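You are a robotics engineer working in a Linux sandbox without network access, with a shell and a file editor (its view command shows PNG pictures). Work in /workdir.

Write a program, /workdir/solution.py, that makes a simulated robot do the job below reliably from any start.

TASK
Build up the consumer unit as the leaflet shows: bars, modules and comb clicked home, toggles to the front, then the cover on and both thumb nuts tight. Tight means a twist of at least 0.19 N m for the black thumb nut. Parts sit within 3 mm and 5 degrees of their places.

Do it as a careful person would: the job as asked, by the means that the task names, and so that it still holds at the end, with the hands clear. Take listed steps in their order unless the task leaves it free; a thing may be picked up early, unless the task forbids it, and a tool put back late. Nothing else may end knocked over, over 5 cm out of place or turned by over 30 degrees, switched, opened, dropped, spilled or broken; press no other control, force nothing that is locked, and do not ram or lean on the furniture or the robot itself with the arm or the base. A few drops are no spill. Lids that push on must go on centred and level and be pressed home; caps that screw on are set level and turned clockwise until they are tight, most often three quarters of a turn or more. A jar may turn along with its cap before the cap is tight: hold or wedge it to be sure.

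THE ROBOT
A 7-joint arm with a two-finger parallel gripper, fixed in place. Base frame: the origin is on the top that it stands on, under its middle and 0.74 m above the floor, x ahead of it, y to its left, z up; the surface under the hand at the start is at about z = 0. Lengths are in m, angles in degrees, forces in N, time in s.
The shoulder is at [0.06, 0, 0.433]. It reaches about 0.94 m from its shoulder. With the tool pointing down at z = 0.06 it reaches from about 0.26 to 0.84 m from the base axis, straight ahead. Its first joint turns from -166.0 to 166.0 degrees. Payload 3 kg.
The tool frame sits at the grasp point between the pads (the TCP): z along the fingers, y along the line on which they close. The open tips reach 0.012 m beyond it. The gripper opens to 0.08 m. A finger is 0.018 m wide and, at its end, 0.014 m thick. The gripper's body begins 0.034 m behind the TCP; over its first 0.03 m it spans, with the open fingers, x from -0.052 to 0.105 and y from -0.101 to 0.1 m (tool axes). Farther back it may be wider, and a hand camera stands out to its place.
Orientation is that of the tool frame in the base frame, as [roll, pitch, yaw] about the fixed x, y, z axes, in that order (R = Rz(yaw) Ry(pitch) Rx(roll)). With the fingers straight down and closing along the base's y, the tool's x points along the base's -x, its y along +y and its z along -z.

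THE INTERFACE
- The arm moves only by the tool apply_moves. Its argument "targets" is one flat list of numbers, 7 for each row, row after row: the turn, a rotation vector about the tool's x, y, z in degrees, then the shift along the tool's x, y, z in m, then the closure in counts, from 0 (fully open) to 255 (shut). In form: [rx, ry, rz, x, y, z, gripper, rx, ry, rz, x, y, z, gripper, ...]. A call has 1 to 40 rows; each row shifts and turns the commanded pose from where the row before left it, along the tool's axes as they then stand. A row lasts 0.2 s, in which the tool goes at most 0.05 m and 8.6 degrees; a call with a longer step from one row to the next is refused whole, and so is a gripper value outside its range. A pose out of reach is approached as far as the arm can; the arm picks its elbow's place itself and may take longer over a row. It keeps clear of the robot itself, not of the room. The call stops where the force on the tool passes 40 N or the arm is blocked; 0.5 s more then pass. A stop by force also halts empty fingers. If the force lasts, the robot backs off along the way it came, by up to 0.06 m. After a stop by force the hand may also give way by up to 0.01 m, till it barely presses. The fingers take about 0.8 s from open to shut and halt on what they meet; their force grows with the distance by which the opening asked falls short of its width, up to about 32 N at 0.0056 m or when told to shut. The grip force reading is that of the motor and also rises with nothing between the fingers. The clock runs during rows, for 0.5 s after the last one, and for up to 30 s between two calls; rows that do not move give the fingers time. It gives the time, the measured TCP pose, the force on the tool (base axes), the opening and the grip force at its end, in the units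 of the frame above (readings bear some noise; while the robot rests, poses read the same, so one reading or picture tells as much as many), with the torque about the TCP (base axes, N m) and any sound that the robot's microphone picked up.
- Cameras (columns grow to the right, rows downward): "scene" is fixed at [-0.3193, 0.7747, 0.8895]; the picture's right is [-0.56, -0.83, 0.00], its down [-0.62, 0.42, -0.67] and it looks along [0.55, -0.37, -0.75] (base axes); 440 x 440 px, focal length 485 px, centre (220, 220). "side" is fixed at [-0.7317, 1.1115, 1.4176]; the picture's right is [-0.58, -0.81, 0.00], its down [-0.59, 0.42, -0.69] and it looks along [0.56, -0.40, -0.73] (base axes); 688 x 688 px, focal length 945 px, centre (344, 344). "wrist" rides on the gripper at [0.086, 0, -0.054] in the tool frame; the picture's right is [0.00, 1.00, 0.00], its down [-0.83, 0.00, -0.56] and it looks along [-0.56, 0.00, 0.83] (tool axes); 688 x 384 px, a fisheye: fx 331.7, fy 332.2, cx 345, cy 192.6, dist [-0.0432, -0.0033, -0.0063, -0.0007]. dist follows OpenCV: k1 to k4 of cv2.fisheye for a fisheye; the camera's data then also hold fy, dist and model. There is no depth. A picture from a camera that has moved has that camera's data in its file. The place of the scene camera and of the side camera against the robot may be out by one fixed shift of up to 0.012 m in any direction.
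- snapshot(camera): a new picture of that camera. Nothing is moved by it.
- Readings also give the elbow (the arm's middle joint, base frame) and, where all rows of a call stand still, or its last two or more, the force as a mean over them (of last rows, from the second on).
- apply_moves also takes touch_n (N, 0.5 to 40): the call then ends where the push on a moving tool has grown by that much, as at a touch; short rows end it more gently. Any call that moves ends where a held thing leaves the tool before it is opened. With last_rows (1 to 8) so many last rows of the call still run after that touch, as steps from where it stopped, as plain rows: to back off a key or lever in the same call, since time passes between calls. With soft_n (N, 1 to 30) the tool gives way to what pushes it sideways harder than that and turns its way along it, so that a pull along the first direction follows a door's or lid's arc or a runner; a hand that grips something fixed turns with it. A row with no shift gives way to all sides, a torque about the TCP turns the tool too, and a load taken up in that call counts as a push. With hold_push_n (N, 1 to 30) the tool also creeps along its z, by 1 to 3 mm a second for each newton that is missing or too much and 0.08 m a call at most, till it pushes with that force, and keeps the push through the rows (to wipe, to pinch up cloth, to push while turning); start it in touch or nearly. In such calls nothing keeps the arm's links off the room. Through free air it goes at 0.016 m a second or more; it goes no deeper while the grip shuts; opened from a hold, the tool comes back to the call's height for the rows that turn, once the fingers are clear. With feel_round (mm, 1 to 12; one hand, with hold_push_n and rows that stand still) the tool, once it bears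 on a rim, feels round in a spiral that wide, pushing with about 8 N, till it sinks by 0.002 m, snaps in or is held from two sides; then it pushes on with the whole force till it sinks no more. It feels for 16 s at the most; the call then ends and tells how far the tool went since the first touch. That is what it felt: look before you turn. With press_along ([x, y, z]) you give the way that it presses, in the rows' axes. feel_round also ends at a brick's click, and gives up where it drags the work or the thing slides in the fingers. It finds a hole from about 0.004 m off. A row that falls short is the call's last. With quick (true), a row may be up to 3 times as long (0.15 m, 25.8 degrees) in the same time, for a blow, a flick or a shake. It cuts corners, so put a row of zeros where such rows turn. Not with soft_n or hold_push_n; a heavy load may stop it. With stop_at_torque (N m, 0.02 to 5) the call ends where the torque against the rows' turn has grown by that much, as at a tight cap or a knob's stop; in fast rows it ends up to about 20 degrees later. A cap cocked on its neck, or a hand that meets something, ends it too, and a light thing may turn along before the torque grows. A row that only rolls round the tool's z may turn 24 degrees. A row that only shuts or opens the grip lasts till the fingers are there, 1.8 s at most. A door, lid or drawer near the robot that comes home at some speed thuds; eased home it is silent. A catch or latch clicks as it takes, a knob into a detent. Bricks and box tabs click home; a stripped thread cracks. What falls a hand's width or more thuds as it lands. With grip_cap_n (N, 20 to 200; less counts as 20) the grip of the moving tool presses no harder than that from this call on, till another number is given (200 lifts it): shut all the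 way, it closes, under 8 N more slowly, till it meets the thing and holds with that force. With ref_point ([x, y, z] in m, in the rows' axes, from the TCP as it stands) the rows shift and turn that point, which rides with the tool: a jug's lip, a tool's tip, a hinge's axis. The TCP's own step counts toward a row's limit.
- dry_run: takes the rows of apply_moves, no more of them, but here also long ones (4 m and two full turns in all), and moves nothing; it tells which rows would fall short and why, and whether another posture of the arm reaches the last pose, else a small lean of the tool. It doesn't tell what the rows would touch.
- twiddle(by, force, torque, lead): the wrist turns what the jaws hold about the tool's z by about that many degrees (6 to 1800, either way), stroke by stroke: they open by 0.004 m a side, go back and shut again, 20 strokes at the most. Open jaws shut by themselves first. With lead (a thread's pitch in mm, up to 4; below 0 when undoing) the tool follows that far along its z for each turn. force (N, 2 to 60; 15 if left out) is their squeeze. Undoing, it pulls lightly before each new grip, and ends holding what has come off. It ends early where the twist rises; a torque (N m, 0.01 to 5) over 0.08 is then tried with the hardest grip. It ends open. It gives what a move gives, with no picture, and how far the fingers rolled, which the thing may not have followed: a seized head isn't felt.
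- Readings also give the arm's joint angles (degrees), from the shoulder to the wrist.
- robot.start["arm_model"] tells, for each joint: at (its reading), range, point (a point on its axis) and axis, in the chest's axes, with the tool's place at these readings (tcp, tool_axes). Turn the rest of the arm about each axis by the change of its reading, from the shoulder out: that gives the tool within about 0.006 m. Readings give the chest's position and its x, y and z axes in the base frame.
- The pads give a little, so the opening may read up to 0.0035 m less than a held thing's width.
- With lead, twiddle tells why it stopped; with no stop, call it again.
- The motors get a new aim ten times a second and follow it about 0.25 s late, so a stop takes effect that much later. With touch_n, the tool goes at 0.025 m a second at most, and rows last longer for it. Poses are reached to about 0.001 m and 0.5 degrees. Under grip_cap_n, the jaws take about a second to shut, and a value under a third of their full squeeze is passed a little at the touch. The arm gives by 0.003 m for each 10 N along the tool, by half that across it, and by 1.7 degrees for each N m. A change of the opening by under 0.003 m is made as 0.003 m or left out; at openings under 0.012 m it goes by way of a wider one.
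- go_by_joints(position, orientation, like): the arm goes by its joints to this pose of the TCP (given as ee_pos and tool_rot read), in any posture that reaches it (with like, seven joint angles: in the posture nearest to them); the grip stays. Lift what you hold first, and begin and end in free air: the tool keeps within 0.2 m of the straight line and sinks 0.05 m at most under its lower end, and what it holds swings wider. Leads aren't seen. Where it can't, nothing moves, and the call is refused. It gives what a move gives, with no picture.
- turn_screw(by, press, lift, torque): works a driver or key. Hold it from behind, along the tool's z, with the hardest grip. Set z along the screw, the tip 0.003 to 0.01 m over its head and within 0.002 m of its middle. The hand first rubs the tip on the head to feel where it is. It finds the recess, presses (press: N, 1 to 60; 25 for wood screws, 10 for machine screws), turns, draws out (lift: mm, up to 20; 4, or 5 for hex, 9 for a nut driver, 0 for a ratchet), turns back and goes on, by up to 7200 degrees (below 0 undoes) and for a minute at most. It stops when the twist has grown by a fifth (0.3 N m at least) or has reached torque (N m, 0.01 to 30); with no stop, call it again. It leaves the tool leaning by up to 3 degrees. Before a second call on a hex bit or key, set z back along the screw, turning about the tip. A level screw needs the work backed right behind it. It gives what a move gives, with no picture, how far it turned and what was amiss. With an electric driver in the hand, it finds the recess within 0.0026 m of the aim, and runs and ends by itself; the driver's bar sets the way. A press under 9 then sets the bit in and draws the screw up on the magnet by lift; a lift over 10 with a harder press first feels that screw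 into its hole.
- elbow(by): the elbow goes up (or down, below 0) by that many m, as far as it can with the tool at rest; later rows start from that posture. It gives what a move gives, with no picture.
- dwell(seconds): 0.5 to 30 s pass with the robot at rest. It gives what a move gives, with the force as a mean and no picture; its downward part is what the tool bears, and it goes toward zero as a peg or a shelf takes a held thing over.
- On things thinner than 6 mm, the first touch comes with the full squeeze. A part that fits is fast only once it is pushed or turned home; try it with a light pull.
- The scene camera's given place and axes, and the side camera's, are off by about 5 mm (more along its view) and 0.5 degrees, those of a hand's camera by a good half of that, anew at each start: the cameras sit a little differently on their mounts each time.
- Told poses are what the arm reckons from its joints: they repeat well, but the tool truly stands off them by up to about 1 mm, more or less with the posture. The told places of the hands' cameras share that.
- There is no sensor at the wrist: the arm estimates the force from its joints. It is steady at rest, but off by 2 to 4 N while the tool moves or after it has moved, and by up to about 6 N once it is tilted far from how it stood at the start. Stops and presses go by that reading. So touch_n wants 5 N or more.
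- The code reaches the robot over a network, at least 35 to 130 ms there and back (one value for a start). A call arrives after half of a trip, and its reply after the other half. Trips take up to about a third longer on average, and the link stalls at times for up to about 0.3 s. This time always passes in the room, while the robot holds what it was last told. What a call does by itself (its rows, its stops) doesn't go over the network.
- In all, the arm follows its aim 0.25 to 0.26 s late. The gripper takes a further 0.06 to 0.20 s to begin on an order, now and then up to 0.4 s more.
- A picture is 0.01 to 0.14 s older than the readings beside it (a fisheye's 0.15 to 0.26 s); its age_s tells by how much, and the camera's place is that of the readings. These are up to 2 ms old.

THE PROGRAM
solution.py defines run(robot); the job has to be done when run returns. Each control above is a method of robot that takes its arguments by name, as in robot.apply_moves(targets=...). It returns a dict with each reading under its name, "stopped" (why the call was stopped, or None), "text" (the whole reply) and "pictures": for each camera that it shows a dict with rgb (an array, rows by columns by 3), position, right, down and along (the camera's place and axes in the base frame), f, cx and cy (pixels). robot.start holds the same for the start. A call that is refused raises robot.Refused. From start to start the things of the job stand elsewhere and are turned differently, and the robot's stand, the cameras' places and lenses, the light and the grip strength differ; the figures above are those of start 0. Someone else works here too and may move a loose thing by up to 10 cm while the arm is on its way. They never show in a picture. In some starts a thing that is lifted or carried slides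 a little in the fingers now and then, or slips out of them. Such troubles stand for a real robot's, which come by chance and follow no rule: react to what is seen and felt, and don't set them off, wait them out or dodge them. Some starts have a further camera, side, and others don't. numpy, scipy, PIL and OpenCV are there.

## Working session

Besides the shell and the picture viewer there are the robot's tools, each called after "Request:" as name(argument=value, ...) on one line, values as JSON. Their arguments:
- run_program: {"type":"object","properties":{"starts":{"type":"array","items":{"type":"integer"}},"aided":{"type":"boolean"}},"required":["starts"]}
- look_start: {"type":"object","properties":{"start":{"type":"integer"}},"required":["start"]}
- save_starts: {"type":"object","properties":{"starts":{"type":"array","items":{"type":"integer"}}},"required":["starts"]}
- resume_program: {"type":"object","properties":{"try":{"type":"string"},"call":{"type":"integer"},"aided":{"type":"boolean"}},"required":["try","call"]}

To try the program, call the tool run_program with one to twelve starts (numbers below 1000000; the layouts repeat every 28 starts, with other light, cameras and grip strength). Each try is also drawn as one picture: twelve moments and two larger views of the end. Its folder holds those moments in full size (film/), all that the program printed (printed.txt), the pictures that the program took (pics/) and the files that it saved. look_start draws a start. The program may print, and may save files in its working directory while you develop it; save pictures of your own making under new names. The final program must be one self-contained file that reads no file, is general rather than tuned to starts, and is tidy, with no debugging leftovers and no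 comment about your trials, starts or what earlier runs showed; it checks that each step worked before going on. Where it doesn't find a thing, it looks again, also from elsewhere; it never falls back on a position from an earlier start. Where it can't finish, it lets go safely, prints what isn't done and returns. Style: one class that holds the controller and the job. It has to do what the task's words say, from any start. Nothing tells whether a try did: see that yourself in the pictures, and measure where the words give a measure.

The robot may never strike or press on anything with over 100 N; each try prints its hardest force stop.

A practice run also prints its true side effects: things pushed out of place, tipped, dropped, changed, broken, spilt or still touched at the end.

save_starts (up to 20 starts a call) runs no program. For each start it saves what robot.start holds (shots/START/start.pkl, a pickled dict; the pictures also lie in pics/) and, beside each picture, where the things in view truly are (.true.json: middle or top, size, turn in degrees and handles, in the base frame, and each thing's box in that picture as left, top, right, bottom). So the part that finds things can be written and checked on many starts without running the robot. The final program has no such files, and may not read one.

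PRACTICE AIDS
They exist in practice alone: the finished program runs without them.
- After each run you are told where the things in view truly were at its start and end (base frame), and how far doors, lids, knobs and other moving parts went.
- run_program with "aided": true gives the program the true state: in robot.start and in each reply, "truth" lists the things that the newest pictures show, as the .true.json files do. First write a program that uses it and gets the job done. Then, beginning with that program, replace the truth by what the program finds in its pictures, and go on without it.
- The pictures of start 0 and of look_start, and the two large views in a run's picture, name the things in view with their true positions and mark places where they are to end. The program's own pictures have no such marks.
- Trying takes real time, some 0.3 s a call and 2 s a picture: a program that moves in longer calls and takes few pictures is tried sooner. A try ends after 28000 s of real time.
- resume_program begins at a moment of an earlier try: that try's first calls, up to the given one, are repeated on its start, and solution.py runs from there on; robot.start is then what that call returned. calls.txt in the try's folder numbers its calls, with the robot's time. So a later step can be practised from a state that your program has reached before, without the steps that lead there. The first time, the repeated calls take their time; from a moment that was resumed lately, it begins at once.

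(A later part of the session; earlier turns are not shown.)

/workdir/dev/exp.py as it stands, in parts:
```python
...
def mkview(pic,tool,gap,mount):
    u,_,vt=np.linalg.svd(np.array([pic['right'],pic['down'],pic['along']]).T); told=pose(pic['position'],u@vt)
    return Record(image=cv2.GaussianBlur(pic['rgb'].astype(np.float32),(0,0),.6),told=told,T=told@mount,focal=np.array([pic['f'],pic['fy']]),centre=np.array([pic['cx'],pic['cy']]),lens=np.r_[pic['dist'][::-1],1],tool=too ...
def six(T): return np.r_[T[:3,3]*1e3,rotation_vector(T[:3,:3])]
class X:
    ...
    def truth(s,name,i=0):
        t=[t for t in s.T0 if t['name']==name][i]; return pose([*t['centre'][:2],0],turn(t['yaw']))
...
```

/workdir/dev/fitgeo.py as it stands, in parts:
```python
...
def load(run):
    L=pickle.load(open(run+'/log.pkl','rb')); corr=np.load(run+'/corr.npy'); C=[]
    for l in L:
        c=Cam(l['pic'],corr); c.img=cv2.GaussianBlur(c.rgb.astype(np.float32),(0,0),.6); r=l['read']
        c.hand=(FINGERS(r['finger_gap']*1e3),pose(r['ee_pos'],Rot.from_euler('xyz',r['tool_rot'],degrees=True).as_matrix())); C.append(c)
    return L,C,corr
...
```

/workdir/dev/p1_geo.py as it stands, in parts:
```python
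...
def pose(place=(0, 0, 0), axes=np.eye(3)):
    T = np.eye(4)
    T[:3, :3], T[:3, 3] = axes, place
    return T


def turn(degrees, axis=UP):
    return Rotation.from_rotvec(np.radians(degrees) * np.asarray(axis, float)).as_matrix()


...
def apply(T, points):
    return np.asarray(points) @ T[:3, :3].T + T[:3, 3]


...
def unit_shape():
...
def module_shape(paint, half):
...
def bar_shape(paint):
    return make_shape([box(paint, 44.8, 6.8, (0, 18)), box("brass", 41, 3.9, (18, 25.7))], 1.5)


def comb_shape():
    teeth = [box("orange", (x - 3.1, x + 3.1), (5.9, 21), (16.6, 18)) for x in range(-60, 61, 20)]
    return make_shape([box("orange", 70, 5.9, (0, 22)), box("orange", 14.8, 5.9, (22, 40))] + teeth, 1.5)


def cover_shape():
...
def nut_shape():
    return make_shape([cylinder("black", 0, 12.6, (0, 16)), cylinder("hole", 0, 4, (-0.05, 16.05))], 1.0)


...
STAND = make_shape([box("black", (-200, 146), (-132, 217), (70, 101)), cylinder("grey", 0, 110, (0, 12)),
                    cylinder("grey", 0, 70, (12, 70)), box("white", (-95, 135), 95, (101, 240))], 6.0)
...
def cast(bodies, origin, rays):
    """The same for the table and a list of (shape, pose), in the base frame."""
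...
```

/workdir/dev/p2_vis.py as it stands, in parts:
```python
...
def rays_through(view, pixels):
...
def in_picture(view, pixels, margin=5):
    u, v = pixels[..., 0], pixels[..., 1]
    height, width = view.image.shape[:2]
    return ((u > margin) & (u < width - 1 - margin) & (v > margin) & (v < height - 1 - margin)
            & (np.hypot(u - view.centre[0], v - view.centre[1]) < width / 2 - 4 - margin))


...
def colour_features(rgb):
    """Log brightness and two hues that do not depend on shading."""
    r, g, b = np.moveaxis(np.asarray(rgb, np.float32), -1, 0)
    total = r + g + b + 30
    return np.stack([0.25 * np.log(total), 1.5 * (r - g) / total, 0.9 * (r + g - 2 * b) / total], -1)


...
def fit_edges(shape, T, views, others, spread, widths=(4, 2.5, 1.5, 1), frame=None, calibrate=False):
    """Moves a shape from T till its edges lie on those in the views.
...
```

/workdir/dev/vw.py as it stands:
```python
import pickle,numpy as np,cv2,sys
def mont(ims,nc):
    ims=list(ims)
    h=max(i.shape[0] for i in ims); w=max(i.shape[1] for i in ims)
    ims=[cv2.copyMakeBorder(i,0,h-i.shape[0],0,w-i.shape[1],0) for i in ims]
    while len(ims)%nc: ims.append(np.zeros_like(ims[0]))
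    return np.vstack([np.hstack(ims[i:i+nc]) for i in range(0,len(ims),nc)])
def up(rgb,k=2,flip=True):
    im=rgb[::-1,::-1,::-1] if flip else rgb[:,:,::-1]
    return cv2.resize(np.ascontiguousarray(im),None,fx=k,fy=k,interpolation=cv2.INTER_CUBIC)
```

Request:
run_program(starts=[0,1,2,3,4,5,6,7,8,9], aided=true)

```text
start 0: the program ran to its end; ended at 52 s after 36 calls; force stops 0; side effects: none; picture: runs/015_start0/film.png
truly, at the start (base frame, m): consumer unit middle [0.334, 0.3, 0.045], turned -94.0 degrees; white front cover middle [0.375, -0.052, 0.031], turned 1.0 degrees; main isolator middle [0.362, 0.546, 0.037], turned -98.0 degrees; trip module middle [0.412, 0.609, 0.037], turned -92.0 degrees; blue breaker middle [0.216, 0.532, 0.037], turned -91.0 degrees; blue breaker middle [0.141, 0.636, 0.037], turned -105.0 degrees; yellow breaker middle [0.248, 0.583, 0.037], turned -84.0 degrees; green breaker middle [0.243, 0.671, 0.037], turned -110.0 degrees; yellow breaker middle [0.167, 0.733, 0.037], turned -77.0 degrees; green breaker middle [0.424, 0.662, 0.037], turned -92.0 degrees; blank module middle [0.347, 0.751, 0.033], turned -59.0 degrees; blue neutral bar middle [0.181, 0.438, 0.013], turned -76.0 degrees; green earth bar middle [0.159, 0.312, 0.013], turned -105.0 degrees; orange busbar comb middle [0.17, 0.162, 0.02], turned -95.0 degrees; black thumb nut middle [0.296, 0.074, 0.008], turned -91.0 degrees; black thumb nut middle [0.441, 0.078, 0.008], turned -78.0 degrees
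truly, at the end (base frame, m): consumer unit middle [0.334, 0.3, 0.045], turned -94.0 degrees; white front cover middle [0.375, -0.052, 0.031], turned 1.0 degrees; main isolator middle [0.362, 0.546, 0.037], turned -98.0 degrees; trip module middle [0.412, 0.609, 0.037], turned -92.0 degrees; blue breaker middle [0.216, 0.532, 0.037], turned -91.0 degrees; blue breaker middle [0.141, 0.636, 0.037], turned -105.0 degrees; yellow breaker middle [0.248, 0.583, 0.037], turned -84.0 degrees; green breaker middle [0.243, 0.671, 0.037], turned -110.0 degrees; yellow breaker middle [0.167, 0.733, 0.037], turned -77.0 degrees; green breaker middle [0.424, 0.662, 0.037], turned -92.0 degrees; blank module middle [0.347, 0.751, 0.033], turned -59.0 degrees; blue neutral bar middle [0.181, 0.438, 0.013], turned -76.0 degrees; green earth bar middle [0.159, 0.312, 0.013], turned -105.0 degrees; orange busbar comb middle [0.17, 0.162, 0.02], turned -95.0 degrees; black thumb nut middle [0.296, 0.074, 0.008], turned -91.0 degrees; black thumb nut middle [0.441, 0.078, 0.008], turned -78.0 degrees

start 1: the program ran to its end; ended at 56 s after 38 calls; force stops 0; side effects: none; picture: runs/015_start1/film.png
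truly, at the start (base frame, m): consumer unit middle [0.458, -0.035, 0.045], turned -130.0 degrees; white front cover middle [0.198, -0.304, 0.031], turned -42.0 degrees; main isolator middle [0.687, 0.079, 0.037], turned -134.0 degrees; trip module middle [0.682, 0.192, 0.037], turned -131.0 degrees; blue breaker middle [0.563, 0.186, 0.037], turned -137.0 degrees; blue breaker middle [0.471, 0.299, 0.037], turned -102.0 degrees; yellow breaker middle [0.598, 0.208, 0.037], turned -136.0 degrees; green breaker middle [0.586, 0.329, 0.037], turned -139.0 degrees; yellow breaker middle [0.652, 0.389, 0.037], turned -102.0 degrees; green breaker middle [0.701, 0.247, 0.037], turned -131.0 degrees; blank module middle [0.852, 0.148, 0.033], turned -130.0 degrees; blue neutral bar middle [0.405, 0.191, 0.013], turned -131.0 degrees; green earth bar middle [0.372, 0.108, 0.013], turned -135.0 degrees; orange busbar comb middle [0.28, 0.012, 0.02], turned -149.0 degrees; black thumb nut middle [0.208, -0.116, 0.008], turned -150.0 degrees; black thumb nut middle [0.261, -0.173, 0.008], turned -135.0 degrees
truly, at the end (base frame, m): consumer unit middle [0.458, -0.035, 0.045], turned -130.0 degrees; white front cover middle [0.198, -0.304, 0.031], turned -42.0 degrees; main isolator middle [0.687, 0.079, 0.037], turned -134.0 degrees; trip module middle [0.682, 0.192, 0.037], turned -131.0 degrees; blue breaker middle [0.563, 0.186, 0.037], turned -137.0 degrees; blue breaker middle [0.471, 0.299, 0.037], turned -102.0 degrees; yellow breaker middle [0.598, 0.208, 0.037], turned -136.0 degrees; green breaker middle [0.586, 0.329, 0.037], turned -139.0 degrees; yellow breaker middle [0.652, 0.389, 0.037], turned -102.0 degrees; green breaker middle [0.701, 0.247,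 0.037], turned -131.0 degrees; blank module middle [0.852, 0.148, 0.033], turned -130.0 degrees; blue neutral bar middle [0.405, 0.191, 0.013], turned -131.0 degrees; green earth bar middle [0.372, 0.108, 0.013], turned -135.0 degrees; orange busbar comb middle [0.28, 0.012, 0.02], turned -149.0 degrees; black thumb nut middle [0.208, -0.116, 0.008], turned -150.0 degrees; black thumb nut middle [0.261, -0.173, 0.008], turned -135.0 degrees

start 2: the program ran to its end; ended at 62 s after 37 calls; force stops 0; side effects: none; picture: runs/015_start2/film.png
truly, at the start (base frame, m): consumer unit middle [0.452, -0.044, 0.045], turned -142.0 degrees; white front cover middle [0.157, -0.266, 0.031], turned -42.0 degrees; main isolator middle [0.624, 0.117, 0.037], turned -131.0 degrees; trip module middle [0.734, 0.049, 0.037], turned -136.0 degrees; blue breaker middle [0.552, 0.192, 0.037], turned -145.0 degrees; blue breaker middle [0.536, 0.358, 0.037], turned -145.0 degrees; yellow breaker middle [0.603, 0.215, 0.037], turned -139.0 degrees; green breaker middle [0.459, 0.275, 0.037], turned -121.0 degrees; yellow breaker middle [0.627, 0.284, 0.037], turned -112.0 degrees; green breaker middle [0.718, 0.224, 0.037], turned -140.0 degrees; blank module middle [0.842, 0.172, 0.033], turned -141.0 degrees; blue neutral bar middle [0.384, 0.222, 0.013], turned -162.0 degrees; green earth bar middle [0.27, 0.071, 0.013], turned -135.0 degrees; orange busbar comb middle [0.267, 0.001, 0.02], turned -131.0 degrees; black thumb nut middle [0.178, -0.074, 0.008], turned -133.0 degrees; black thumb nut middle [0.299, -0.237, 0.008], turned -131.0 degrees
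truly, at the end (base frame, m): consumer unit middle [0.452, -0.044, 0.045], turned -142.0 degrees; white front cover middle [0.157, -0.266, 0.031], turned -42.0 degrees; main isolator middle [0.624, 0.117, 0.037], turned -131.0 degrees; trip module middle [0.734, 0.049, 0.037], turned -136.0 degrees; blue breaker middle [0.552, 0.192, 0.037], turned -145.0 degrees; blue breaker middle [0.536, 0.358, 0.037], turned -145.0 degrees; yellow breaker middle [0.603, 0.215, 0.037], turned -139.0 degrees; green breaker middle [0.459, 0.275, 0.037], turned -121.0 degrees; yellow breaker middle [0.627, 0.284, 0.037], turned -112.0 degrees; green breaker middle [0.718, 0.224, 0.037], turned -140.0 degrees; blank module middle [0.842, 0.172, 0.033], turned -141.0 degrees; blue neutral bar middle [0.384, 0.222, 0.013], turned -162.0 degrees; green earth bar middle [0.27, 0.071, 0.013], turned -135.0 degrees; orange busbar comb middle [0.267, 0.001, 0.02], turned -131.0 degrees; black thumb nut middle [0.178, -0.074, 0.008], turned -133.0 degrees; black thumb nut middle [0.299, -0.237, 0.008], turned -131.0 degrees

start 3: the program ran to its end; ended at 56 s after 39 calls; force stops 0; side effects: none; picture: runs/015_start3/film.png
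truly, at the start (base frame, m): consumer unit middle [0.439, -0.023, 0.045], turned -132.0 degrees; white front cover middle [0.246, -0.366, 0.031], turned -47.0 degrees; main isolator middle [0.674, 0.091, 0.037], turned -131.0 degrees; trip module middle [0.714, 0.164, 0.037], turned -127.0 degrees; blue breaker middle [0.51, 0.248, 0.037], turned -136.0 degrees; blue breaker middle [0.534, 0.358, 0.037], turned -117.0 degrees; yellow breaker middle [0.511, 0.301, 0.037], turned -131.0 degrees; green breaker middle [0.655, 0.283, 0.037], turned -114.0 degrees; yellow breaker middle [0.682, 0.341, 0.037], turned -123.0 degrees; green breaker middle [0.777, 0.083, 0.037], turned -114.0 degrees; blank module middle [0.854, 0.179, 0.033], turned -169.0 degrees; blue neutral bar middle [0.434, 0.195, 0.013], turned -136.0 degrees; green earth bar middle [0.334, 0.118, 0.013], turned -108.0 degrees; orange busbar comb middle [0.223, 0.01, 0.02], turned -152.0 degrees; black thumb nut middle [0.207, -0.129, 0.008], turned -171.0 degrees; black thumb nut middle [0.326, -0.276, 0.008], turned -146.0 degrees
truly, at the end (base frame, m): consumer unit middle [0.439, -0.023, 0.045], turned -132.0 degrees; white front cover middle [0.246, -0.366, 0.031], turned -47.0 degrees; main isolator middle [0.674, 0.091, 0.037], turned -131.0 degrees; trip module middle [0.714, 0.164, 0.037], turned -127.0 degrees; blue breaker middle [0.51, 0.248, 0.037], turned -136.0 degrees; blue breaker middle [0.534, 0.358, 0.037], turned -117.0 degrees; yellow breaker middle [0.511, 0.301, 0.037], turned -131.0 degrees; green breaker middle [0.655, 0.283, 0.037], turned -114.0 degrees; yellow breaker middle [0.682, 0.341, 0.037], turned -123.0 degrees; green breaker middle [0.777, 0.083, 0.037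], turned -114.0 degrees; blank module middle [0.854, 0.179, 0.033], turned -169.0 degrees; blue neutral bar middle [0.434, 0.195, 0.013], turned -136.0 degrees; green earth bar middle [0.334, 0.118, 0.013], turned -108.0 degrees; orange busbar comb middle [0.223, 0.01, 0.02], turned -152.0 degrees; black thumb nut middle [0.207, -0.129, 0.008], turned -171.0 degrees; black thumb nut middle [0.326, -0.276, 0.008], turned -146.0 degrees

start 4: the program ran to its end; ended at 52 s after 37 calls; force stops 0; side effects: none; picture: runs/015_start4/film.png
truly, at the start (base frame, m): consumer unit middle [0.367, 0.283, 0.045], turned -89.0 degrees; white front cover middle [0.391, -0.075, 0.031], turned -9.0 degrees; main isolator middle [0.388, 0.522, 0.037], turned -94.0 degrees; trip module middle [0.38, 0.601, 0.037], turned -94.0 degrees; blue breaker middle [0.185, 0.512, 0.037], turned -89.0 degrees; blue breaker middle [0.21, 0.68, 0.037], turned -89.0 degrees; yellow breaker middle [0.157, 0.573, 0.037], turned -97.0 degrees; green breaker middle [0.289, 0.529, 0.037], turned -107.0 degrees; yellow breaker middle [0.148, 0.735, 0.037], turned -78.0 degrees; green breaker middle [0.461, 0.673, 0.037], turned -96.0 degrees; blank module middle [0.344, 0.685, 0.033], turned -75.0 degrees; blue neutral bar middle [0.23, 0.349, 0.013], turned -100.0 degrees; green earth bar middle [0.14, 0.32, 0.013], turned -87.0 degrees; orange busbar comb middle [0.208, 0.153, 0.02], turned -97.0 degrees; black thumb nut middle [0.28, 0.062, 0.008], turned -90.0 degrees; black thumb nut middle [0.372, 0.062, 0.008], turned -92.0 degrees
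truly, at the end (base frame, m): consumer unit middle [0.367, 0.283, 0.045], turned -89.0 degrees; white front cover middle [0.391, -0.075, 0.031], turned -9.0 degrees; main isolator middle [0.388, 0.522, 0.037], turned -94.0 degrees; trip module middle [0.38, 0.601, 0.037], turned -94.0 degrees; blue breaker middle [0.185, 0.512, 0.037], turned -89.0 degrees; blue breaker middle [0.21, 0.68, 0.037], turned -89.0 degrees; yellow breaker middle [0.157, 0.573, 0.037], turned -97.0 degrees; green breaker middle [0.289, 0.529, 0.037], turned -107.0 degrees; yellow breaker middle [0.148, 0.735, 0.037], turned -78.0 degrees; green breaker middle [0.461, 0.673, 0.037], turned -96.0 degrees; blank module middle [0.344, 0.685, 0.033], turned -75.0 degrees; blue neutral bar middle [0.23, 0.349, 0.013], turned -100.0 degrees; green earth bar middle [0.14, 0.32, 0.013], turned -87.0 degrees; orange busbar comb middle [0.208, 0.153, 0.02], turned -97.0 degrees; black thumb nut middle [0.28, 0.062, 0.008], turned -90.0 degrees; black thumb nut middle [0.372, 0.062, 0.008], turned -92.0 degrees

start 5: the program ran to its end; ended at 51 s after 37 calls; force stops 0; side effects: none; picture: runs/015_start5/film.png
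truly, at the start (base frame, m): consumer unit middle [0.359, 0.295, 0.045], turned -90.0 degrees; white front cover middle [0.496, -0.069, 0.031], turned -2.0 degrees; main isolator middle [0.353, 0.527, 0.037], turned -93.0 degrees; trip module middle [0.377, 0.598, 0.037], turned -86.0 degrees; blue breaker middle [0.204, 0.517, 0.037], turned -87.0 degrees; blue breaker middle [0.115, 0.644, 0.037], turned -96.0 degrees; yellow breaker middle [0.236, 0.561, 0.037], turned -97.0 degrees; green breaker middle [0.262, 0.622, 0.037], turned -91.0 degrees; yellow breaker middle [0.17, 0.7, 0.037], turned -111.0 degrees; green breaker middle [0.422, 0.671, 0.037], turned -76.0 degrees; blank module middle [0.494, 0.724, 0.033], turned -96.0 degrees; blue neutral bar middle [0.231, 0.375, 0.013], turned -93.0 degrees; green earth bar middle [0.163, 0.388, 0.013], turned -75.0 degrees; orange busbar comb middle [0.194, 0.178, 0.02], turned -101.0 degrees; black thumb nut middle [0.257, 0.029, 0.008], turned -110.0 degrees; black thumb nut middle [0.393, 0.05, 0.008], turned -77.0 degrees
truly, at the end (base frame, m): consumer unit middle [0.359, 0.295, 0.045], turned -90.0 degrees; white front cover middle [0.496, -0.069, 0.031], turned -2.0 degrees; main isolator middle [0.353, 0.527, 0.037], turned -93.0 degrees; trip module middle [0.377, 0.598, 0.037], turned -86.0 degrees; blue breaker middle [0.204, 0.517, 0.037], turned -87.0 degrees; blue breaker middle [0.115, 0.644, 0.037], turned -96.0 degrees; yellow breaker middle [0.236, 0.561, 0.037], turned -97.0 degrees; green breaker middle [0.262, 0.622, 0.037], turned -91.0 degrees; yellow breaker middle [0.17, 0.7, 0.037], turned -111.0 degrees; green breaker middle [0.422, 0.671, 0.037], turned -76.0 degrees; blank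 module middle [0.494, 0.724, 0.033], turned -96.0 degrees; blue neutral bar middle [0.231, 0.375, 0.013], turned -93.0 degrees; green earth bar middle [0.163, 0.388, 0.013], turned -75.0 degrees; orange busbar comb middle [0.194, 0.178, 0.02], turned -101.0 degrees; black thumb nut middle [0.257, 0.029, 0.008], turned -110.0 degrees; black thumb nut middle [0.393, 0.05, 0.008], turned -77.0 degrees

start 6: the program ran to its end; ended at 54 s after 40 calls; force stops 0; side effects: none; picture: runs/015_start6/film.png
truly, at the start (base frame, m): consumer unit middle [0.344, 0.306, 0.045], turned -92.0 degrees; white front cover middle [0.369, -0.106, 0.031], turned 22.0 degrees; main isolator middle [0.424, 0.543, 0.037], turned -92.0 degrees; trip module middle [0.363, 0.622, 0.037], turned -97.0 degrees; blue breaker middle [0.199, 0.523, 0.037], turned -92.0 degrees; blue breaker middle [0.214, 0.668, 0.037], turned -105.0 degrees; yellow breaker middle [0.313, 0.529, 0.037], turned -89.0 degrees; green breaker middle [0.158, 0.619, 0.037], turned -95.0 degrees; yellow breaker middle [0.175, 0.728, 0.037], turned -79.0 degrees; green breaker middle [0.425, 0.684, 0.037], turned -87.0 degrees; blank module middle [0.477, 0.749, 0.033], turned -59.0 degrees; blue neutral bar middle [0.138, 0.418, 0.013], turned -56.0 degrees; green earth bar middle [0.213, 0.346, 0.013], turned -88.0 degrees; orange busbar comb middle [0.19, 0.2, 0.02], turned -96.0 degrees; black thumb nut middle [0.319, 0.066, 0.008], turned -74.0 degrees; black thumb nut middle [0.431, 0.077, 0.008], turned -115.0 degrees
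truly, at the end (base frame, m): consumer unit middle [0.344, 0.306, 0.045], turned -92.0 degrees; white front cover middle [0.369, -0.106, 0.031], turned 22.0 degrees; main isolator middle [0.424, 0.543, 0.037], turned -92.0 degrees; trip module middle [0.363, 0.622, 0.037], turned -97.0 degrees; blue breaker middle [0.199, 0.523, 0.037], turned -92.0 degrees; blue breaker middle [0.214, 0.668, 0.037], turned -105.0 degrees; yellow breaker middle [0.313, 0.529, 0.037], turned -89.0 degrees; green breaker middle [0.158, 0.619, 0.037], turned -95.0 degrees; yellow breaker middle [0.175, 0.728, 0.037], turned -79.0 degrees; green breaker middle [0.425, 0.684, 0.037], turned -87.0 degrees; blank module middle [0.477, 0.749, 0.033], turned -59.0 degrees; blue neutral bar middle [0.138, 0.418, 0.013], turned -56.0 degrees; green earth bar middle [0.213, 0.346, 0.013], turned -88.0 degrees; orange busbar comb middle [0.19, 0.2, 0.02], turned -96.0 degrees; black thumb nut middle [0.319, 0.066, 0.008], turned -74.0 degrees; black thumb nut middle [0.431, 0.077, 0.008], turned -115.0 degrees

start 7: the program ran to its end; ended at 51 s after 38 calls; force stops 0; side effects: none; picture: runs/015_start7/film.png
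truly, at the start (base frame, m): consumer unit middle [0.334, 0.289, 0.045], turned -94.0 degrees; white front cover middle [0.38, -0.056, 0.031], turned 0.0 degrees; main isolator middle [0.367, 0.532, 0.037], turned -88.0 degrees; trip module middle [0.431, 0.592, 0.037], turned -86.0 degrees; blue breaker middle [0.115, 0.397, 0.037], turned -67.0 degrees; blue breaker middle [0.136, 0.611, 0.037], turned -89.0 degrees; yellow breaker middle [0.233, 0.549, 0.037], turned -63.0 degrees; green breaker middle [0.287, 0.62, 0.037], turned -73.0 degrees; yellow breaker middle [0.145, 0.74, 0.037], turned -88.0 degrees; green breaker middle [0.474, 0.691, 0.037], turned -100.0 degrees; blank module middle [0.307, 0.728, 0.033], turned -89.0 degrees; blue neutral bar middle [0.199, 0.447, 0.013], turned -92.0 degrees; green earth bar middle [0.148, 0.281, 0.013], turned -86.0 degrees; orange busbar comb middle [0.172, 0.138, 0.02], turned -78.0 degrees; black thumb nut middle [0.294, 0.065, 0.008], turned -95.0 degrees; black thumb nut middle [0.448, 0.061, 0.008], turned -99.0 degrees
truly, at the end (base frame, m): consumer unit middle [0.334, 0.289, 0.045], turned -94.0 degrees; white front cover middle [0.38, -0.056, 0.031], turned 0.0 degrees; main isolator middle [0.367, 0.532, 0.037], turned -88.0 degrees; trip module middle [0.431, 0.592, 0.037], turned -86.0 degrees; blue breaker middle [0.115, 0.397, 0.037], turned -67.0 degrees; blue breaker middle [0.136, 0.611, 0.037], turned -89.0 degrees; yellow breaker middle [0.233, 0.549, 0.037], turned -63.0 degrees; green breaker middle [0.287, 0.62, 0.037], turned -73.0 degrees; yellow breaker middle [0.145, 0.74, 0.037], turned -88.0 degrees; green breaker middle [0.474, 0.691, 0.037], turned -100.0 degrees; blank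 module middle [0.307, 0.728, 0.033], turned -89.0 degrees; blue neutral bar middle [0.199, 0.447, 0.013], turned -92.0 degrees; green earth bar middle [0.148, 0.281, 0.013], turned -86.0 degrees; orange busbar comb middle [0.172, 0.138, 0.02], turned -78.0 degrees; black thumb nut middle [0.294, 0.065, 0.008], turned -95.0 degrees; black thumb nut middle [0.448, 0.061, 0.008], turned -99.0 degrees

start 8: the program ran to its end; ended at 53 s after 38 calls; force stops 0; side effects: none; picture: runs/015_start8/film.png
truly, at the start (base frame, m): consumer unit middle [0.472, -0.038, 0.045], turned -133.0 degrees; white front cover middle [0.182, -0.304, 0.031], turned -50.0 degrees; main isolator middle [0.657, 0.106, 0.037], turned -127.0 degrees; trip module middle [0.746, 0.103, 0.037], turned -132.0 degrees; blue breaker middle [0.494, 0.246, 0.037], turned -155.0 degrees; blue breaker middle [0.512, 0.311, 0.037], turned -140.0 degrees; yellow breaker middle [0.589, 0.238, 0.037], turned -136.0 degrees; green breaker middle [0.628, 0.298, 0.037], turned -113.0 degrees; yellow breaker middle [0.684, 0.183, 0.037], turned -139.0 degrees; green breaker middle [0.752, 0.194, 0.037], turned -146.0 degrees; blank module middle [0.727, 0.333, 0.033], turned -115.0 degrees; blue neutral bar middle [0.387, 0.222, 0.013], turned -157.0 degrees; green earth bar middle [0.372, 0.131, 0.013], turned -140.0 degrees; orange busbar comb middle [0.274, 0.029, 0.02], turned -114.0 degrees; black thumb nut middle [0.267, -0.178, 0.008], turned -172.0 degrees; black thumb nut middle [0.343, -0.221, 0.008], turned -121.0 degrees
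truly, at the end (base frame, m): consumer unit middle [0.472, -0.038, 0.045], turned -133.0 degrees; white front cover middle [0.182, -0.304, 0.031], turned -50.0 degrees; main isolator middle [0.657, 0.106, 0.037], turned -127.0 degrees; trip module middle [0.746, 0.103, 0.037], turned -132.0 degrees; blue breaker middle [0.494, 0.246, 0.037], turned -155.0 degrees; blue breaker middle [0.512, 0.311, 0.037], turned -140.0 degrees; yellow breaker middle [0.589, 0.238, 0.037], turned -136.0 degrees; green breaker middle [0.628, 0.298, 0.037], turned -113.0 degrees; yellow breaker middle [0.684, 0.183, 0.037], turned -139.0 degrees; green breaker middle [0.752, 0.194, 0.037], turned -146.0 degrees; blank module middle [0.727, 0.333, 0.033], turned -115.0 degrees; blue neutral bar middle [0.387, 0.222, 0.013], turned -157.0 degrees; green earth bar middle [0.372, 0.131, 0.013], turned -140.0 degrees; orange busbar comb middle [0.274, 0.029, 0.02], turned -114.0 degrees; black thumb nut middle [0.267, -0.178, 0.008], turned -172.0 degrees; black thumb nut middle [0.343, -0.221, 0.008], turned -121.0 degrees

start 9: the program ran to its end; ended at 53 s after 37 calls; force stops 0; side effects: none; picture: runs/015_start9/film.png
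truly, at the start (base frame, m): consumer unit middle [0.454, -0.029, 0.045], turned -134.0 degrees; white front cover middle [0.168, -0.284, 0.031], turned -34.0 degrees; main isolator middle [0.615, 0.127, 0.037], turned -137.0 degrees; trip module middle [0.698, 0.139, 0.037], turned -115.0 degrees; blue breaker middle [0.502, 0.236, 0.037], turned -143.0 degrees; blue breaker middle [0.549, 0.389, 0.037], turned -125.0 degrees; yellow breaker middle [0.54, 0.258, 0.037], turned -129.0 degrees; green breaker middle [0.596, 0.281, 0.037], turned -144.0 degrees; yellow breaker middle [0.659, 0.31, 0.037], turned -99.0 degrees; green breaker middle [0.734, 0.208, 0.037], turned -117.0 degrees; blank module middle [0.815, 0.246, 0.033], turned -116.0 degrees; blue neutral bar middle [0.437, 0.196, 0.013], turned -110.0 degrees; green earth bar middle [0.278, 0.086, 0.013], turned -116.0 degrees; orange busbar comb middle [0.282, 0.005, 0.02], turned -143.0 degrees; black thumb nut middle [0.208, -0.112, 0.008], turned -133.0 degrees; black thumb nut middle [0.326, -0.222, 0.008], turned -104.0 degrees
truly, at the end (base frame, m): consumer unit middle [0.454, -0.029, 0.045], turned -134.0 degrees; white front cover middle [0.168, -0.284, 0.031], turned -34.0 degrees; main isolator middle [0.615, 0.127, 0.037], turned -137.0 degrees; trip module middle [0.698, 0.139, 0.037], turned -115.0 degrees; blue breaker middle [0.502, 0.236, 0.037], turned -143.0 degrees; blue breaker middle [0.549, 0.389, 0.037], turned -125.0 degrees; yellow breaker middle [0.54, 0.258, 0.037], turned -129.0 degrees; green breaker middle [0.596, 0.281, 0.037], turned -144.0 degrees; yellow breaker middle [0.659, 0.31, 0.037], turned -99.0 degrees; green breaker middle [0.734, 0.208, 0.037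], turned -117.0 degrees; blank module middle [0.815, 0.246, 0.033], turned -116.0 degrees; blue neutral bar middle [0.437, 0.196, 0.013], turned -110.0 degrees; green earth bar middle [0.278, 0.086, 0.013], turned -116.0 degrees; orange busbar comb middle [0.282, 0.005, 0.02], turned -143.0 degrees; black thumb nut middle [0.208, -0.112, 0.008], turned -133.0 degrees; black thumb nut middle [0.326, -0.222, 0.008], turned -104.0 degrees
```

```bash
cd /workdir; cat runs/015_start2/notes.txt runs/015_start6/notes.txt; cat runs/015_start*/printed.txt | head; python3 - <<'EOF'
import pickle,glob,numpy as np
for s in range(10):
    T=pickle.load(open(f'/workdir/runs/015_start{s}/truth.pkl','rb'))
    print(s,len(T),[(t['name'][-7:],t['centre'],t['size'],t['yaw'],t['tilt']) for t in T if 'leaflet' in t['name']], set(t['name'] for t in T if not any(k in t['name'] for k in('unit','break','bar','nut','module','cover','isol'))))
EOF
```

```text
100 -90 [63.0, -9.9, 36.7, 139.0, 7.5, 49.1, 84.5] [0.0211, 0.032, 0.7558] 7.6 None
70 -90 [46.1, -8.3, 23.4, 138.7, 4.9, 49.4, 86.0] [0.0571, 0.044, 0.7568] 10.0 None
40 -90 [29.9, -8.3, 10.1, 139.3, 1.8, 48.7, 88.7] [0.0831, 0.0301, 0.7571] 12.4 None
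10 -90 [13.6, -7.9, -3.6, 138.8, -0.6, 49.2, 90.6] [0.0981, 0.0039, 0.7568] 14.7 None
-20 -90 [2.1, -8.4, -21.9, 138.8, -4.1, 49.2, 93.1] [0.0909, -0.0299, 0.7569] 17.1 None
-50 -90 [-14.7, -9.7, -35.0, 139.0, -7.5, 49.1, 95.5] [0.0612, -0.049, 0.756] 19.6 None
-95 90 [-16.5, -32.0, -75.3, 136.8, -36.7, 58.3, -63.0] [-0.1059, -0.0337, 0.712] 24.9 None
elbow [-35.5, -14.8, -58.7, 138.4, -16.2, 50.6, -77.9] [-0.0133, -0.0349, 0.7498] 26.3 None
-65 90 [-18.6, -11.3, -45.7, 138.9, -11.1, 49.7, -81.5] [0.036, -0.054, 0.7541] 28.6 None
elbow [-18.6, -11.4, -45.8, 138.9, -11.0, 49.6, -81.6] [0.0349, -0.054, 0.7541] 29.6 None
-35 90 [-3.1, -9.5, -31.5, 139.1, -6.8, 49.2, -84.9] [0.075, -0.0439, 0.756] 31.9 None
-5 90 [11.8, -8.2, -16.7, 138.8, -3.3, 49.1, -87.4] [0.097, -0.0159, 0.757] 34.3 None
25 90 [26.6, -8.2, -1.6, 139.2, -0.1, 48.8, -90.0] [0.0939, 0.0138, 0.7581] 36.7 None
55 90 [41.4, -8.3, 13.5, 139.3, 2.4, 48.5, -91.8] [0.0729, 0.0369, 0.757] 39.1 None
close [28.8, 19.2, -7.6, 132.1, 4.6, 29.2, -20.2] [0.224, 0.0782, 0.704] 43.9 None
close [23.2, 31.8, -6.7, 110.3, 6.0, 38.5, -25.2] [0.2809, 0.0842, 0.6579] 45.4 None
close [21.8, 0.6, -9.0, 162.5, 0.7, 16.3, -25.9] [0.1439, 0.0202, 0.748] 48.0 None
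close [111.6, 42.2, -95.7, 172.5, 76.3, 43.7, -5.4] [0.06, 0.222, 0.6731] 54.9 None
home [103.9, 38.8, -107.3, 139.5, 42.2, 61.8, -31.4] [0.094, 0.1919, 0.6948] 57.1 None
joints [0.5097, 0.0003, 0.3601] [-180.0, -0.1, 179.9] [0.7, -11.2, -0.7, 142.6, -0.2, 48.8, 0.3] [0.079, -0.001, 0.7591] 61.5 None
100 -90 [83.0, -8.1, 16.9, 138.9, 3.2, 48.8, 87.6] [0.04, 0.036, 0.757] 3.2 None
70 -90 [69.8, -7.7, 0.1, 138.7, 0.1, 49.1, 89.7] [0.0729, 0.0369, 0.7569] 5.5 None
40 -90 [52.2, -8.3, -12.1, 139.3, -2.0, 48.6, 91.6] [0.0949, 0.0172, 0.7568] 7.7 None
10 -90 [38.6, -9.1, -28.5, 139.0, -5.6, 49.1, 93.9] [0.1008, -0.0171, 0.757] 10.0 None
-20 -90 [23.9, -11.2, -43.4, 138.8, -10.3, 49.7, 98.0] [0.081, -0.053, 0.755] 12.2 None
elbow [23.9, -11.2, -43.3, 138.8, -10.4, 49.7, 98.1] [0.081, -0.053, 0.755] 13.1 None
-50 -90 [6.6, -13.8, -55.9, 138.4, -15.0, 50.6, 101.2] [0.0371, -0.0709, 0.7511] 15.7 None
elbow [-11.0, -10.0, -38.6, 138.7, -8.3, 49.6, 96.3] [0.0591, -0.0521, 0.7549] 17.0 None
-95 90 [-16.3, -32.1, -75.4, 136.5, -36.8, 58.6, -62.8] [-0.107, -0.0339, 0.7119] 22.4 None
elbow [-82.8, -7.9, -12.1, 138.7, -2.2, 49.2, -88.3] [0.047, -0.0378, 0.7569] 24.6 None
-65 90 [-64.6, -8.1, -0.3, 139.4, -0.2, 48.4, -90.0] [0.0762, -0.0341, 0.757] 26.9 None
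-35 90 [-52.3, -8.1, 17.2, 138.7, 2.9, 49.2, -92.0] [0.1, -0.0122, 0.7572] 29.2 None
-5 90 [-38.3, -9.6, 33.0, 139.0, 6.9, 49.1, -95.2] [0.1, 0.0259, 0.756] 31.4 None
25 90 [-22.1, -11.6, 46.6, 138.6, 11.1, 50.1, -98.2] [0.075, 0.059, 0.754] 33.7 None
elbow [-22.1, -11.5, 46.5, 138.6, 11.2, 50.1, -98.3] [0.076, 0.0582, 0.7538] 34.5 None
55 90 [-3.9, -15.1, 58.4, 138.8, 16.2, 50.1, -102.2] [0.024, 0.0729, 0.749] 36.8 None
elbow [6.4, -11.9, 48.3, 139.1, 11.3, 49.3, -98.6] [0.0418, 0.0597, 0.7539] 37.9 None
close [34.8, 28.8, 36.2, 124.3, -29.5, 35.5, 4.5] [0.2052, 0.16, 0.6781] 40.6 None
close [38.3, 41.6, 33.1, 101.6, -29.6, 45.8, -2.6] [0.2371, 0.1971, 0.6229] 42.1 None
close [16.3, 6.1, 46.1, 156.6, -14.6, 19.6, -11.9] [0.13, 0.0821, 0.7408] 44.6 None
close [5.8, -13.4, 52.3, 173.7, 37.2, 18.2, 23.8] [0.0291, 0.0622, 0.752] 48.9 None
home [-23.6, -12.3, 23.5, 142.4, 6.5, 49.0, -5.0] [0.0792, 0.0271, 0.7579] 52.1 None
joints [0.5102, -0.0, 0.3596] [-180.0, 0.0, -179.8] [-0.1, -11.2, 0.1, 142.7, 0.0, 48.5, -0.2] [0.0801, -0.0002, 0.7591] 53.6 None
0 16 [] set()
1 16 [] set()
2 16 [] set()
3 16 [] set()
4 16 [] set()
5 16 [] set()
6 16 [] set()
7 16 [] set()
8 16 [] set()
9 16 [] set()
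```

```bash
cd /workdir; cat > dev/off.py <<'EOF'
import sys; sys.path.insert(0,'/workdir/dev')
from exp import *
from vw import mont,up
exec(open('/workdir/dev/p3_path.py').read())
SH={'consumer unit':unit_shape(),'white front cover':cover_shape(),'main isolator':module_shape('red',18.6),'trip module':module_shape('black',18.6),
'blue breaker':module_shape('blue',8.6),'yellow breaker':module_shape('yellow',8.6),'green breaker':module_shape('green',8.6),'blank module':module_shape('grey',8.6),
'blue neutral bar':bar_shape('blue'),'green earth bar':bar_shape('green'),'orange busbar comb':comb_shape(),'black thumb nut':nut_shape()}
def tpose(t):
    T=pose([*t['centre'][:2],0],turn(t['yaw']))
    return T@pose([0,-.0075,0]) if 'comb' in t['name'] else T
def toolof(r): return pose(r['ee_pos'],Rotation.from_euler('xyz',r['tool_rot'],degrees=True).as_matrix())
def load(s):
    L=pickle.load(open(f'/workdir/runs/015_start{s}/log.pkl','rb')); T=pickle.load(open(f'/workdir/runs/015_start{s}/truth.pkl','rb'))
    return L,[(t['name'],tpose(t)) for t in T]
EOF
cat > /tmp/c.py <<'EOF'
import sys; sys.path.insert(0,'/workdir/dev')
from off import *
D=[]
for s in range(10):
    L,T=load(s); V=[mkview(l['pic'],toolof(l['read']),.08,np.eye(4)) for l in L]
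    U=dict(T)['consumer unit']
    U,sup=fit_edges(SH['consumer unit'],U,V,[(STAND,np.eye(4))],[3,3,0,0,0,1],(3,2,1.5,1),calibrate=True)
    print(s,'mount',six(inv(V[0].told)@V[0].T),round(sup,2))
    bodies=[(SH[n],t) for n,t in T]+[(STAND,np.eye(4))]
    uv=np.stack(np.meshgrid(np.arange(0,688,2.),np.arange(0,384,2.)),-1); W=[]
    for k,v in enumerate(V):
        rays=rays_through(v,uv.reshape(-1,2)); d,p,f=cast(bodies,v.T[:3,3],rays); dh=cast([v.hand],v.T[:3,3],rays)[0]
        X=v.T[:3,3]+rays*d[:,None]; Q=apply(inv(U),X); ds=cast([bodies[-1]],v.T[:3,3],rays)[0]
        ok=(dh>=d)&in_picture(v,uv.reshape(-1,2))&(Q[:,1]<.11)&(Q[:,1]>-.25)&(abs(Q[:,0])<.55)&(d<.8)&(X[:,0]>0.05)&((ds>d)|(p==0))
        P=np.where(ok,p,-1).reshape(uv.shape[:2]).astype(np.float32); pure=(cv2.erode(P,np.ones((3,3)))==cv2.dilate(P,np.ones((3,3))))&(P>=0)
        im=v.image[::2,::2]; w=np.median(im[pure&(P==0)],0); W.append(w)
        D.append((s,k,im[pure],P[pure].astype(int),f.reshape(P.shape)[pure],w))
    W=np.array(W); print('  G',W[:,1].round(0)); print('  R/G',(W[:,0]/W[:,1]).round(2)); print('  B/G',(W[:,2]/W[:,1]).round(2))
pickle.dump(D,open('/tmp/D.pkl','wb'))
EOF
time python3 /tmp/c.py
```

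```text
0 mount [ 0.92  0.4   1.85 -0.14 -0.03  0.01] 0.6
  G [ 95.  93.  92.  90. 103. 113. 121. 123. 104.  90.  92. 104.  83.  92. 103. 102.]
  R/G [1.19 1.2  1.22 1.22 1.2  1.18 1.18 1.18 1.19 1.22 1.21 1.2  1.2  1.19 1.19 1.21]
  B/G [0.76 0.76 0.75 0.75 0.77 0.79 0.78 0.78 0.77 0.74 0.75 0.76 0.77 0.76 0.76 0.75]
1 mount [0.13 6.45 3.31 0.54 0.39 0.51] 0.56
  G [112. 113. 111.  98.  96.  96. 110.  88.  96. 110. 113. 117. 107. 108. 116. 102.]
  R/G [1.06 1.08 1.07 1.08 1.09 1.09 1.08 1.09 1.08 1.08 1.07 1.08 1.07 1.07 1.07 1.08]
  B/G [0.94 0.92 0.92 0.91 0.89 0.89 0.91 0.89 0.9  0.91 0.92 0.91 0.92 0.92 0.92 0.91]
2 mount [ 0.29  0.59 -4.45 -0.21 -0.12  0.01] 0.59
  G [103.  93.  89.  77.  65.  83.  93.  97.  86. 102. 101.  84.  91. 102. 110.  91.]
  R/G [1.13 1.13 1.14 1.15 1.17 1.16 1.15 1.15 1.16 1.15 1.14 1.15 1.14 1.14 1.13 1.15]
  B/G [0.85 0.84 0.83 0.82 0.81 0.8  0.82 0.81 0.8  0.82 0.82 0.8  0.84 0.83 0.84 0.82]
3 mount [ 2.79 -1.    1.97  0.13  0.17 -0.34] 0.54
  G [110. 103. 100.  91. 100.  93. 105.  91.  95.  99. 101. 101. 105. 105.  99. 101.]
  R/G [1.25 1.27 1.27 1.28 1.29 1.29 1.28 1.29 1.28 1.27 1.27 1.28 1.26 1.27 1.26 1.28]
  B/G [0.77 0.76 0.76 0.75 0.74 0.73 0.75 0.74 0.74 0.76 0.76 0.75 0.77 0.76 0.77 0.75]
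4 mount [ 1.1   2.73 -4.89 -0.13 -0.04  0.16] 0.67
  G [131. 132. 119. 147. 154. 176. 167. 166. 161. 144. 149. 158. 144. 135. 147. 140.]
  R/G [1.16 1.17 1.19 1.17 1.15 1.13 1.13 1.14 1.14 1.17 1.17 1.15 1.15 1.16 1.15 1.17]
  B/G [0.84 0.83 0.81 0.8  0.82 0.87 0.86 0.84 0.83 0.8  0.81 0.82 0.83 0.83 0.83 0.81]
5 mount [ 1.46  2.6  -1.6   0.34 -0.03 -0.21] 0.54
  G [ 93.  93.  99.  90. 104. 105. 109.  97.  93.  85.  91.  89.  98.  83.  90.  93.]
  R/G [1.19 1.2  1.21 1.2  1.18 1.17 1.17 1.18 1.19 1.21 1.2  1.2  1.18 1.19 1.19 1.2 ]
  B/G [0.78 0.77 0.77 0.77 0.79 0.82 0.82 0.8  0.78 0.76 0.77 0.77 0.79 0.78 0.78 0.77]
6 mount [ 3.35  2.89 -1.32  0.22 -0.1  -0.25] 0.44
  G [103. 109.  97. 108.  92. 110. 103. 105. 100. 103. 105. 106. 100.  93. 109. 102.]
  R/G [1.19 1.2  1.21 1.21 1.21 1.2  1.19 1.21 1.21 1.21 1.21 1.2  1.2  1.2  1.19 1.2 ]
  B/G [0.79 0.78 0.77 0.77 0.77 0.78 0.79 0.77 0.77 0.77 0.78 0.78 0.79 0.78 0.79 0.77]
7 mount [ 4.69  6.14 -4.64  0.89  0.34  0.24] 0.58
  G [129. 115. 122. 114. 126. 140. 143. 139. 131. 115. 111. 134. 124. 118. 129. 129.]
  R/G [1.12 1.14 1.16 1.16 1.13 1.11 1.11 1.11 1.12 1.16 1.15 1.14 1.13 1.14 1.12 1.15]
  B/G [0.84 0.84 0.82 0.82 0.84 0.86 0.86 0.86 0.85 0.82 0.83 0.83 0.84 0.84 0.84 0.83]
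8 mount [-0.51  1.58  0.28  0.18  0.13 -0.1 ] 0.6
  G [116. 113. 113. 109.  87. 103. 127. 116. 130. 129. 135. 110. 117. 120. 123. 120.]
  R/G [1.16 1.18 1.18 1.19 1.2  1.18 1.18 1.18 1.18 1.17 1.16 1.19 1.16 1.17 1.16 1.17]
  B/G [0.86 0.85 0.85 0.84 0.83 0.81 0.82 0.82 0.82 0.83 0.84 0.82 0.85 0.84 0.84 0.83]
9 mount [ 3.43  0.41 -0.17  0.14  0.22  0.14] 0.6
  G [155. 145. 125. 123. 114. 104. 126. 105. 115. 122. 134. 137. 113. 121. 135. 134.]
  R/G [1.21 1.23 1.24 1.26 1.27 1.28 1.25 1.28 1.27 1.25 1.23 1.24 1.24 1.25 1.22 1.25]
  B/G [0.74 0.72 0.72 0.71 0.7  0.69 0.71 0.69 0.7  0.71 0.73 0.71 0.73 0.72 0.73 0.71]
real	1m20.114s
user	1m21.729s
sys	0m2.729s
```

```bash
cd /workdir; cat > /tmp/c2.py <<'EOF'
import sys; sys.path.insert(0,'/workdir/dev')
from off import *
D=pickle.load(open('/tmp/D.pkl','rb')); WOOD=np.array([135,113,90.])
F=np.vstack([colour_features(d[2]*WOOD/d[5]) for d in D]); P=np.concatenate([d[3] for d in D]); A=np.concatenate([d[4] for d in D]); RGB=np.vstack([d[2]*WOOD/d[5] for d in D])
ims=[]
for n,i in PAINT.items():
    m=P==i
    if m.sum()<20: continue
    print(f'{n:7s}',m.sum(),'rgb top',np.median(RGB[m&(A==2)],0).round(),'side',np.median(RGB[m&(A!=2)],0).round() if (m&(A!=2)).any() else '', ' '.join(str((np.percentile(F[m,k],[5,50,95])).round(2)) for k in range(3)))
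    h=np.histogram2d(F[m,2],F[m,1],bins=200,range=[[-1.2,1.2],[-1.2,1.2]])[0]; g=np.histogram2d(F[m,0],F[m,2],bins=200,range=[[.8,1.8],[-1.2,1.2]])[0]
    im=np.vstack([(255*np.log1p(a)/np.log1p(a.max()))[::-1] for a in (h,g)]).astype(np.uint8); im=cv2.cvtColor(im,cv2.COLOR_GRAY2BGR); im[100,:,2]=120; im[:,100,2]=120; im[200]=90; im[:,0]=90
    cv2.putText(im,n,(3,14),0,.5,(0,255,255)); ims.append(im)
cv2.imwrite('v/m.png',mont(ims,7))
EOF
python3 /tmp/c2.py
```

```text
wood    1263815 rgb top [135. 113.  90.] side  [1.27 1.48 1.53] [0.07 0.09 0.11] [0.12 0.16 0.2 ]
board   68491 rgb top [52. 35. 22.] side [26. 14.  8.] [0.96 1.23 1.34] [0.11 0.18 0.24] [0.13 0.26 0.32]
label   9284 rgb top [60. 52. 13.] side  [1.06 1.26 1.48] [0.06 0.08 0.11] [0.37 0.48 0.58]
white   465457 rgb top [184. 181. 180.] side [133. 130. 126.] [1.36 1.58 1.64] [-0.01  0.    0.02] [-0.03  0.    0.04]
grey    216055 rgb top [162. 163. 166.] side [109. 108. 110.] [1.26 1.5  1.6 ] [-0.02  0.    0.04] [-0.05 -0.01  0.04]
rail    54647 rgb top [204. 198. 185.] side [98. 95. 80.] [1.33 1.59 1.66] [-0.    0.01  0.03] [0.01 0.07 0.14]
slate   8516 rgb top [ 93.  97. 108.] side [62. 65. 70.] [1.27 1.4  1.49] [-0.03 -0.02 -0.  ] [-0.09 -0.06 -0.02]
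black   18991 rgb top [33. 33. 35.] side [17. 16. 16.] [0.99 1.16 1.36] [-0.04  0.    0.11] [-0.1  -0.02  0.15]
red     10528 rgb top [137.  38.  37.] side [125.  24.  20.] [1.2  1.34 1.45] [0.4  0.68 0.89] [0.23 0.43 0.58]
blue    14970 rgb top [ 29.  64. 138.] side [ 24.  51. 115.] [1.22 1.36 1.44] [-0.23 -0.18 -0.08] [-0.74 -0.62 -0.38]
yellow  12445 rgb top [189. 154.  43.] side [158. 121.  29.] [1.35 1.47 1.54] [0.1  0.16 0.2 ] [0.41 0.58 0.65]
green   13106 rgb top [ 35. 102.  51.] side [28. 86. 39.] [1.17 1.31 1.4 ] [-0.57 -0.47 -0.27] [0.11 0.17 0.24]
orange  16540 rgb top [180.  85.  31.] side [128.  51.  14.] [1.19 1.41 1.49] [0.32 0.48 0.63] [0.39 0.57 0.67]
brass   6147 rgb top [95. 81. 56.] side [82. 67. 34.] [1.25 1.39 1.6 ] [0.   0.08 0.15] [0.02 0.23 0.45]
```

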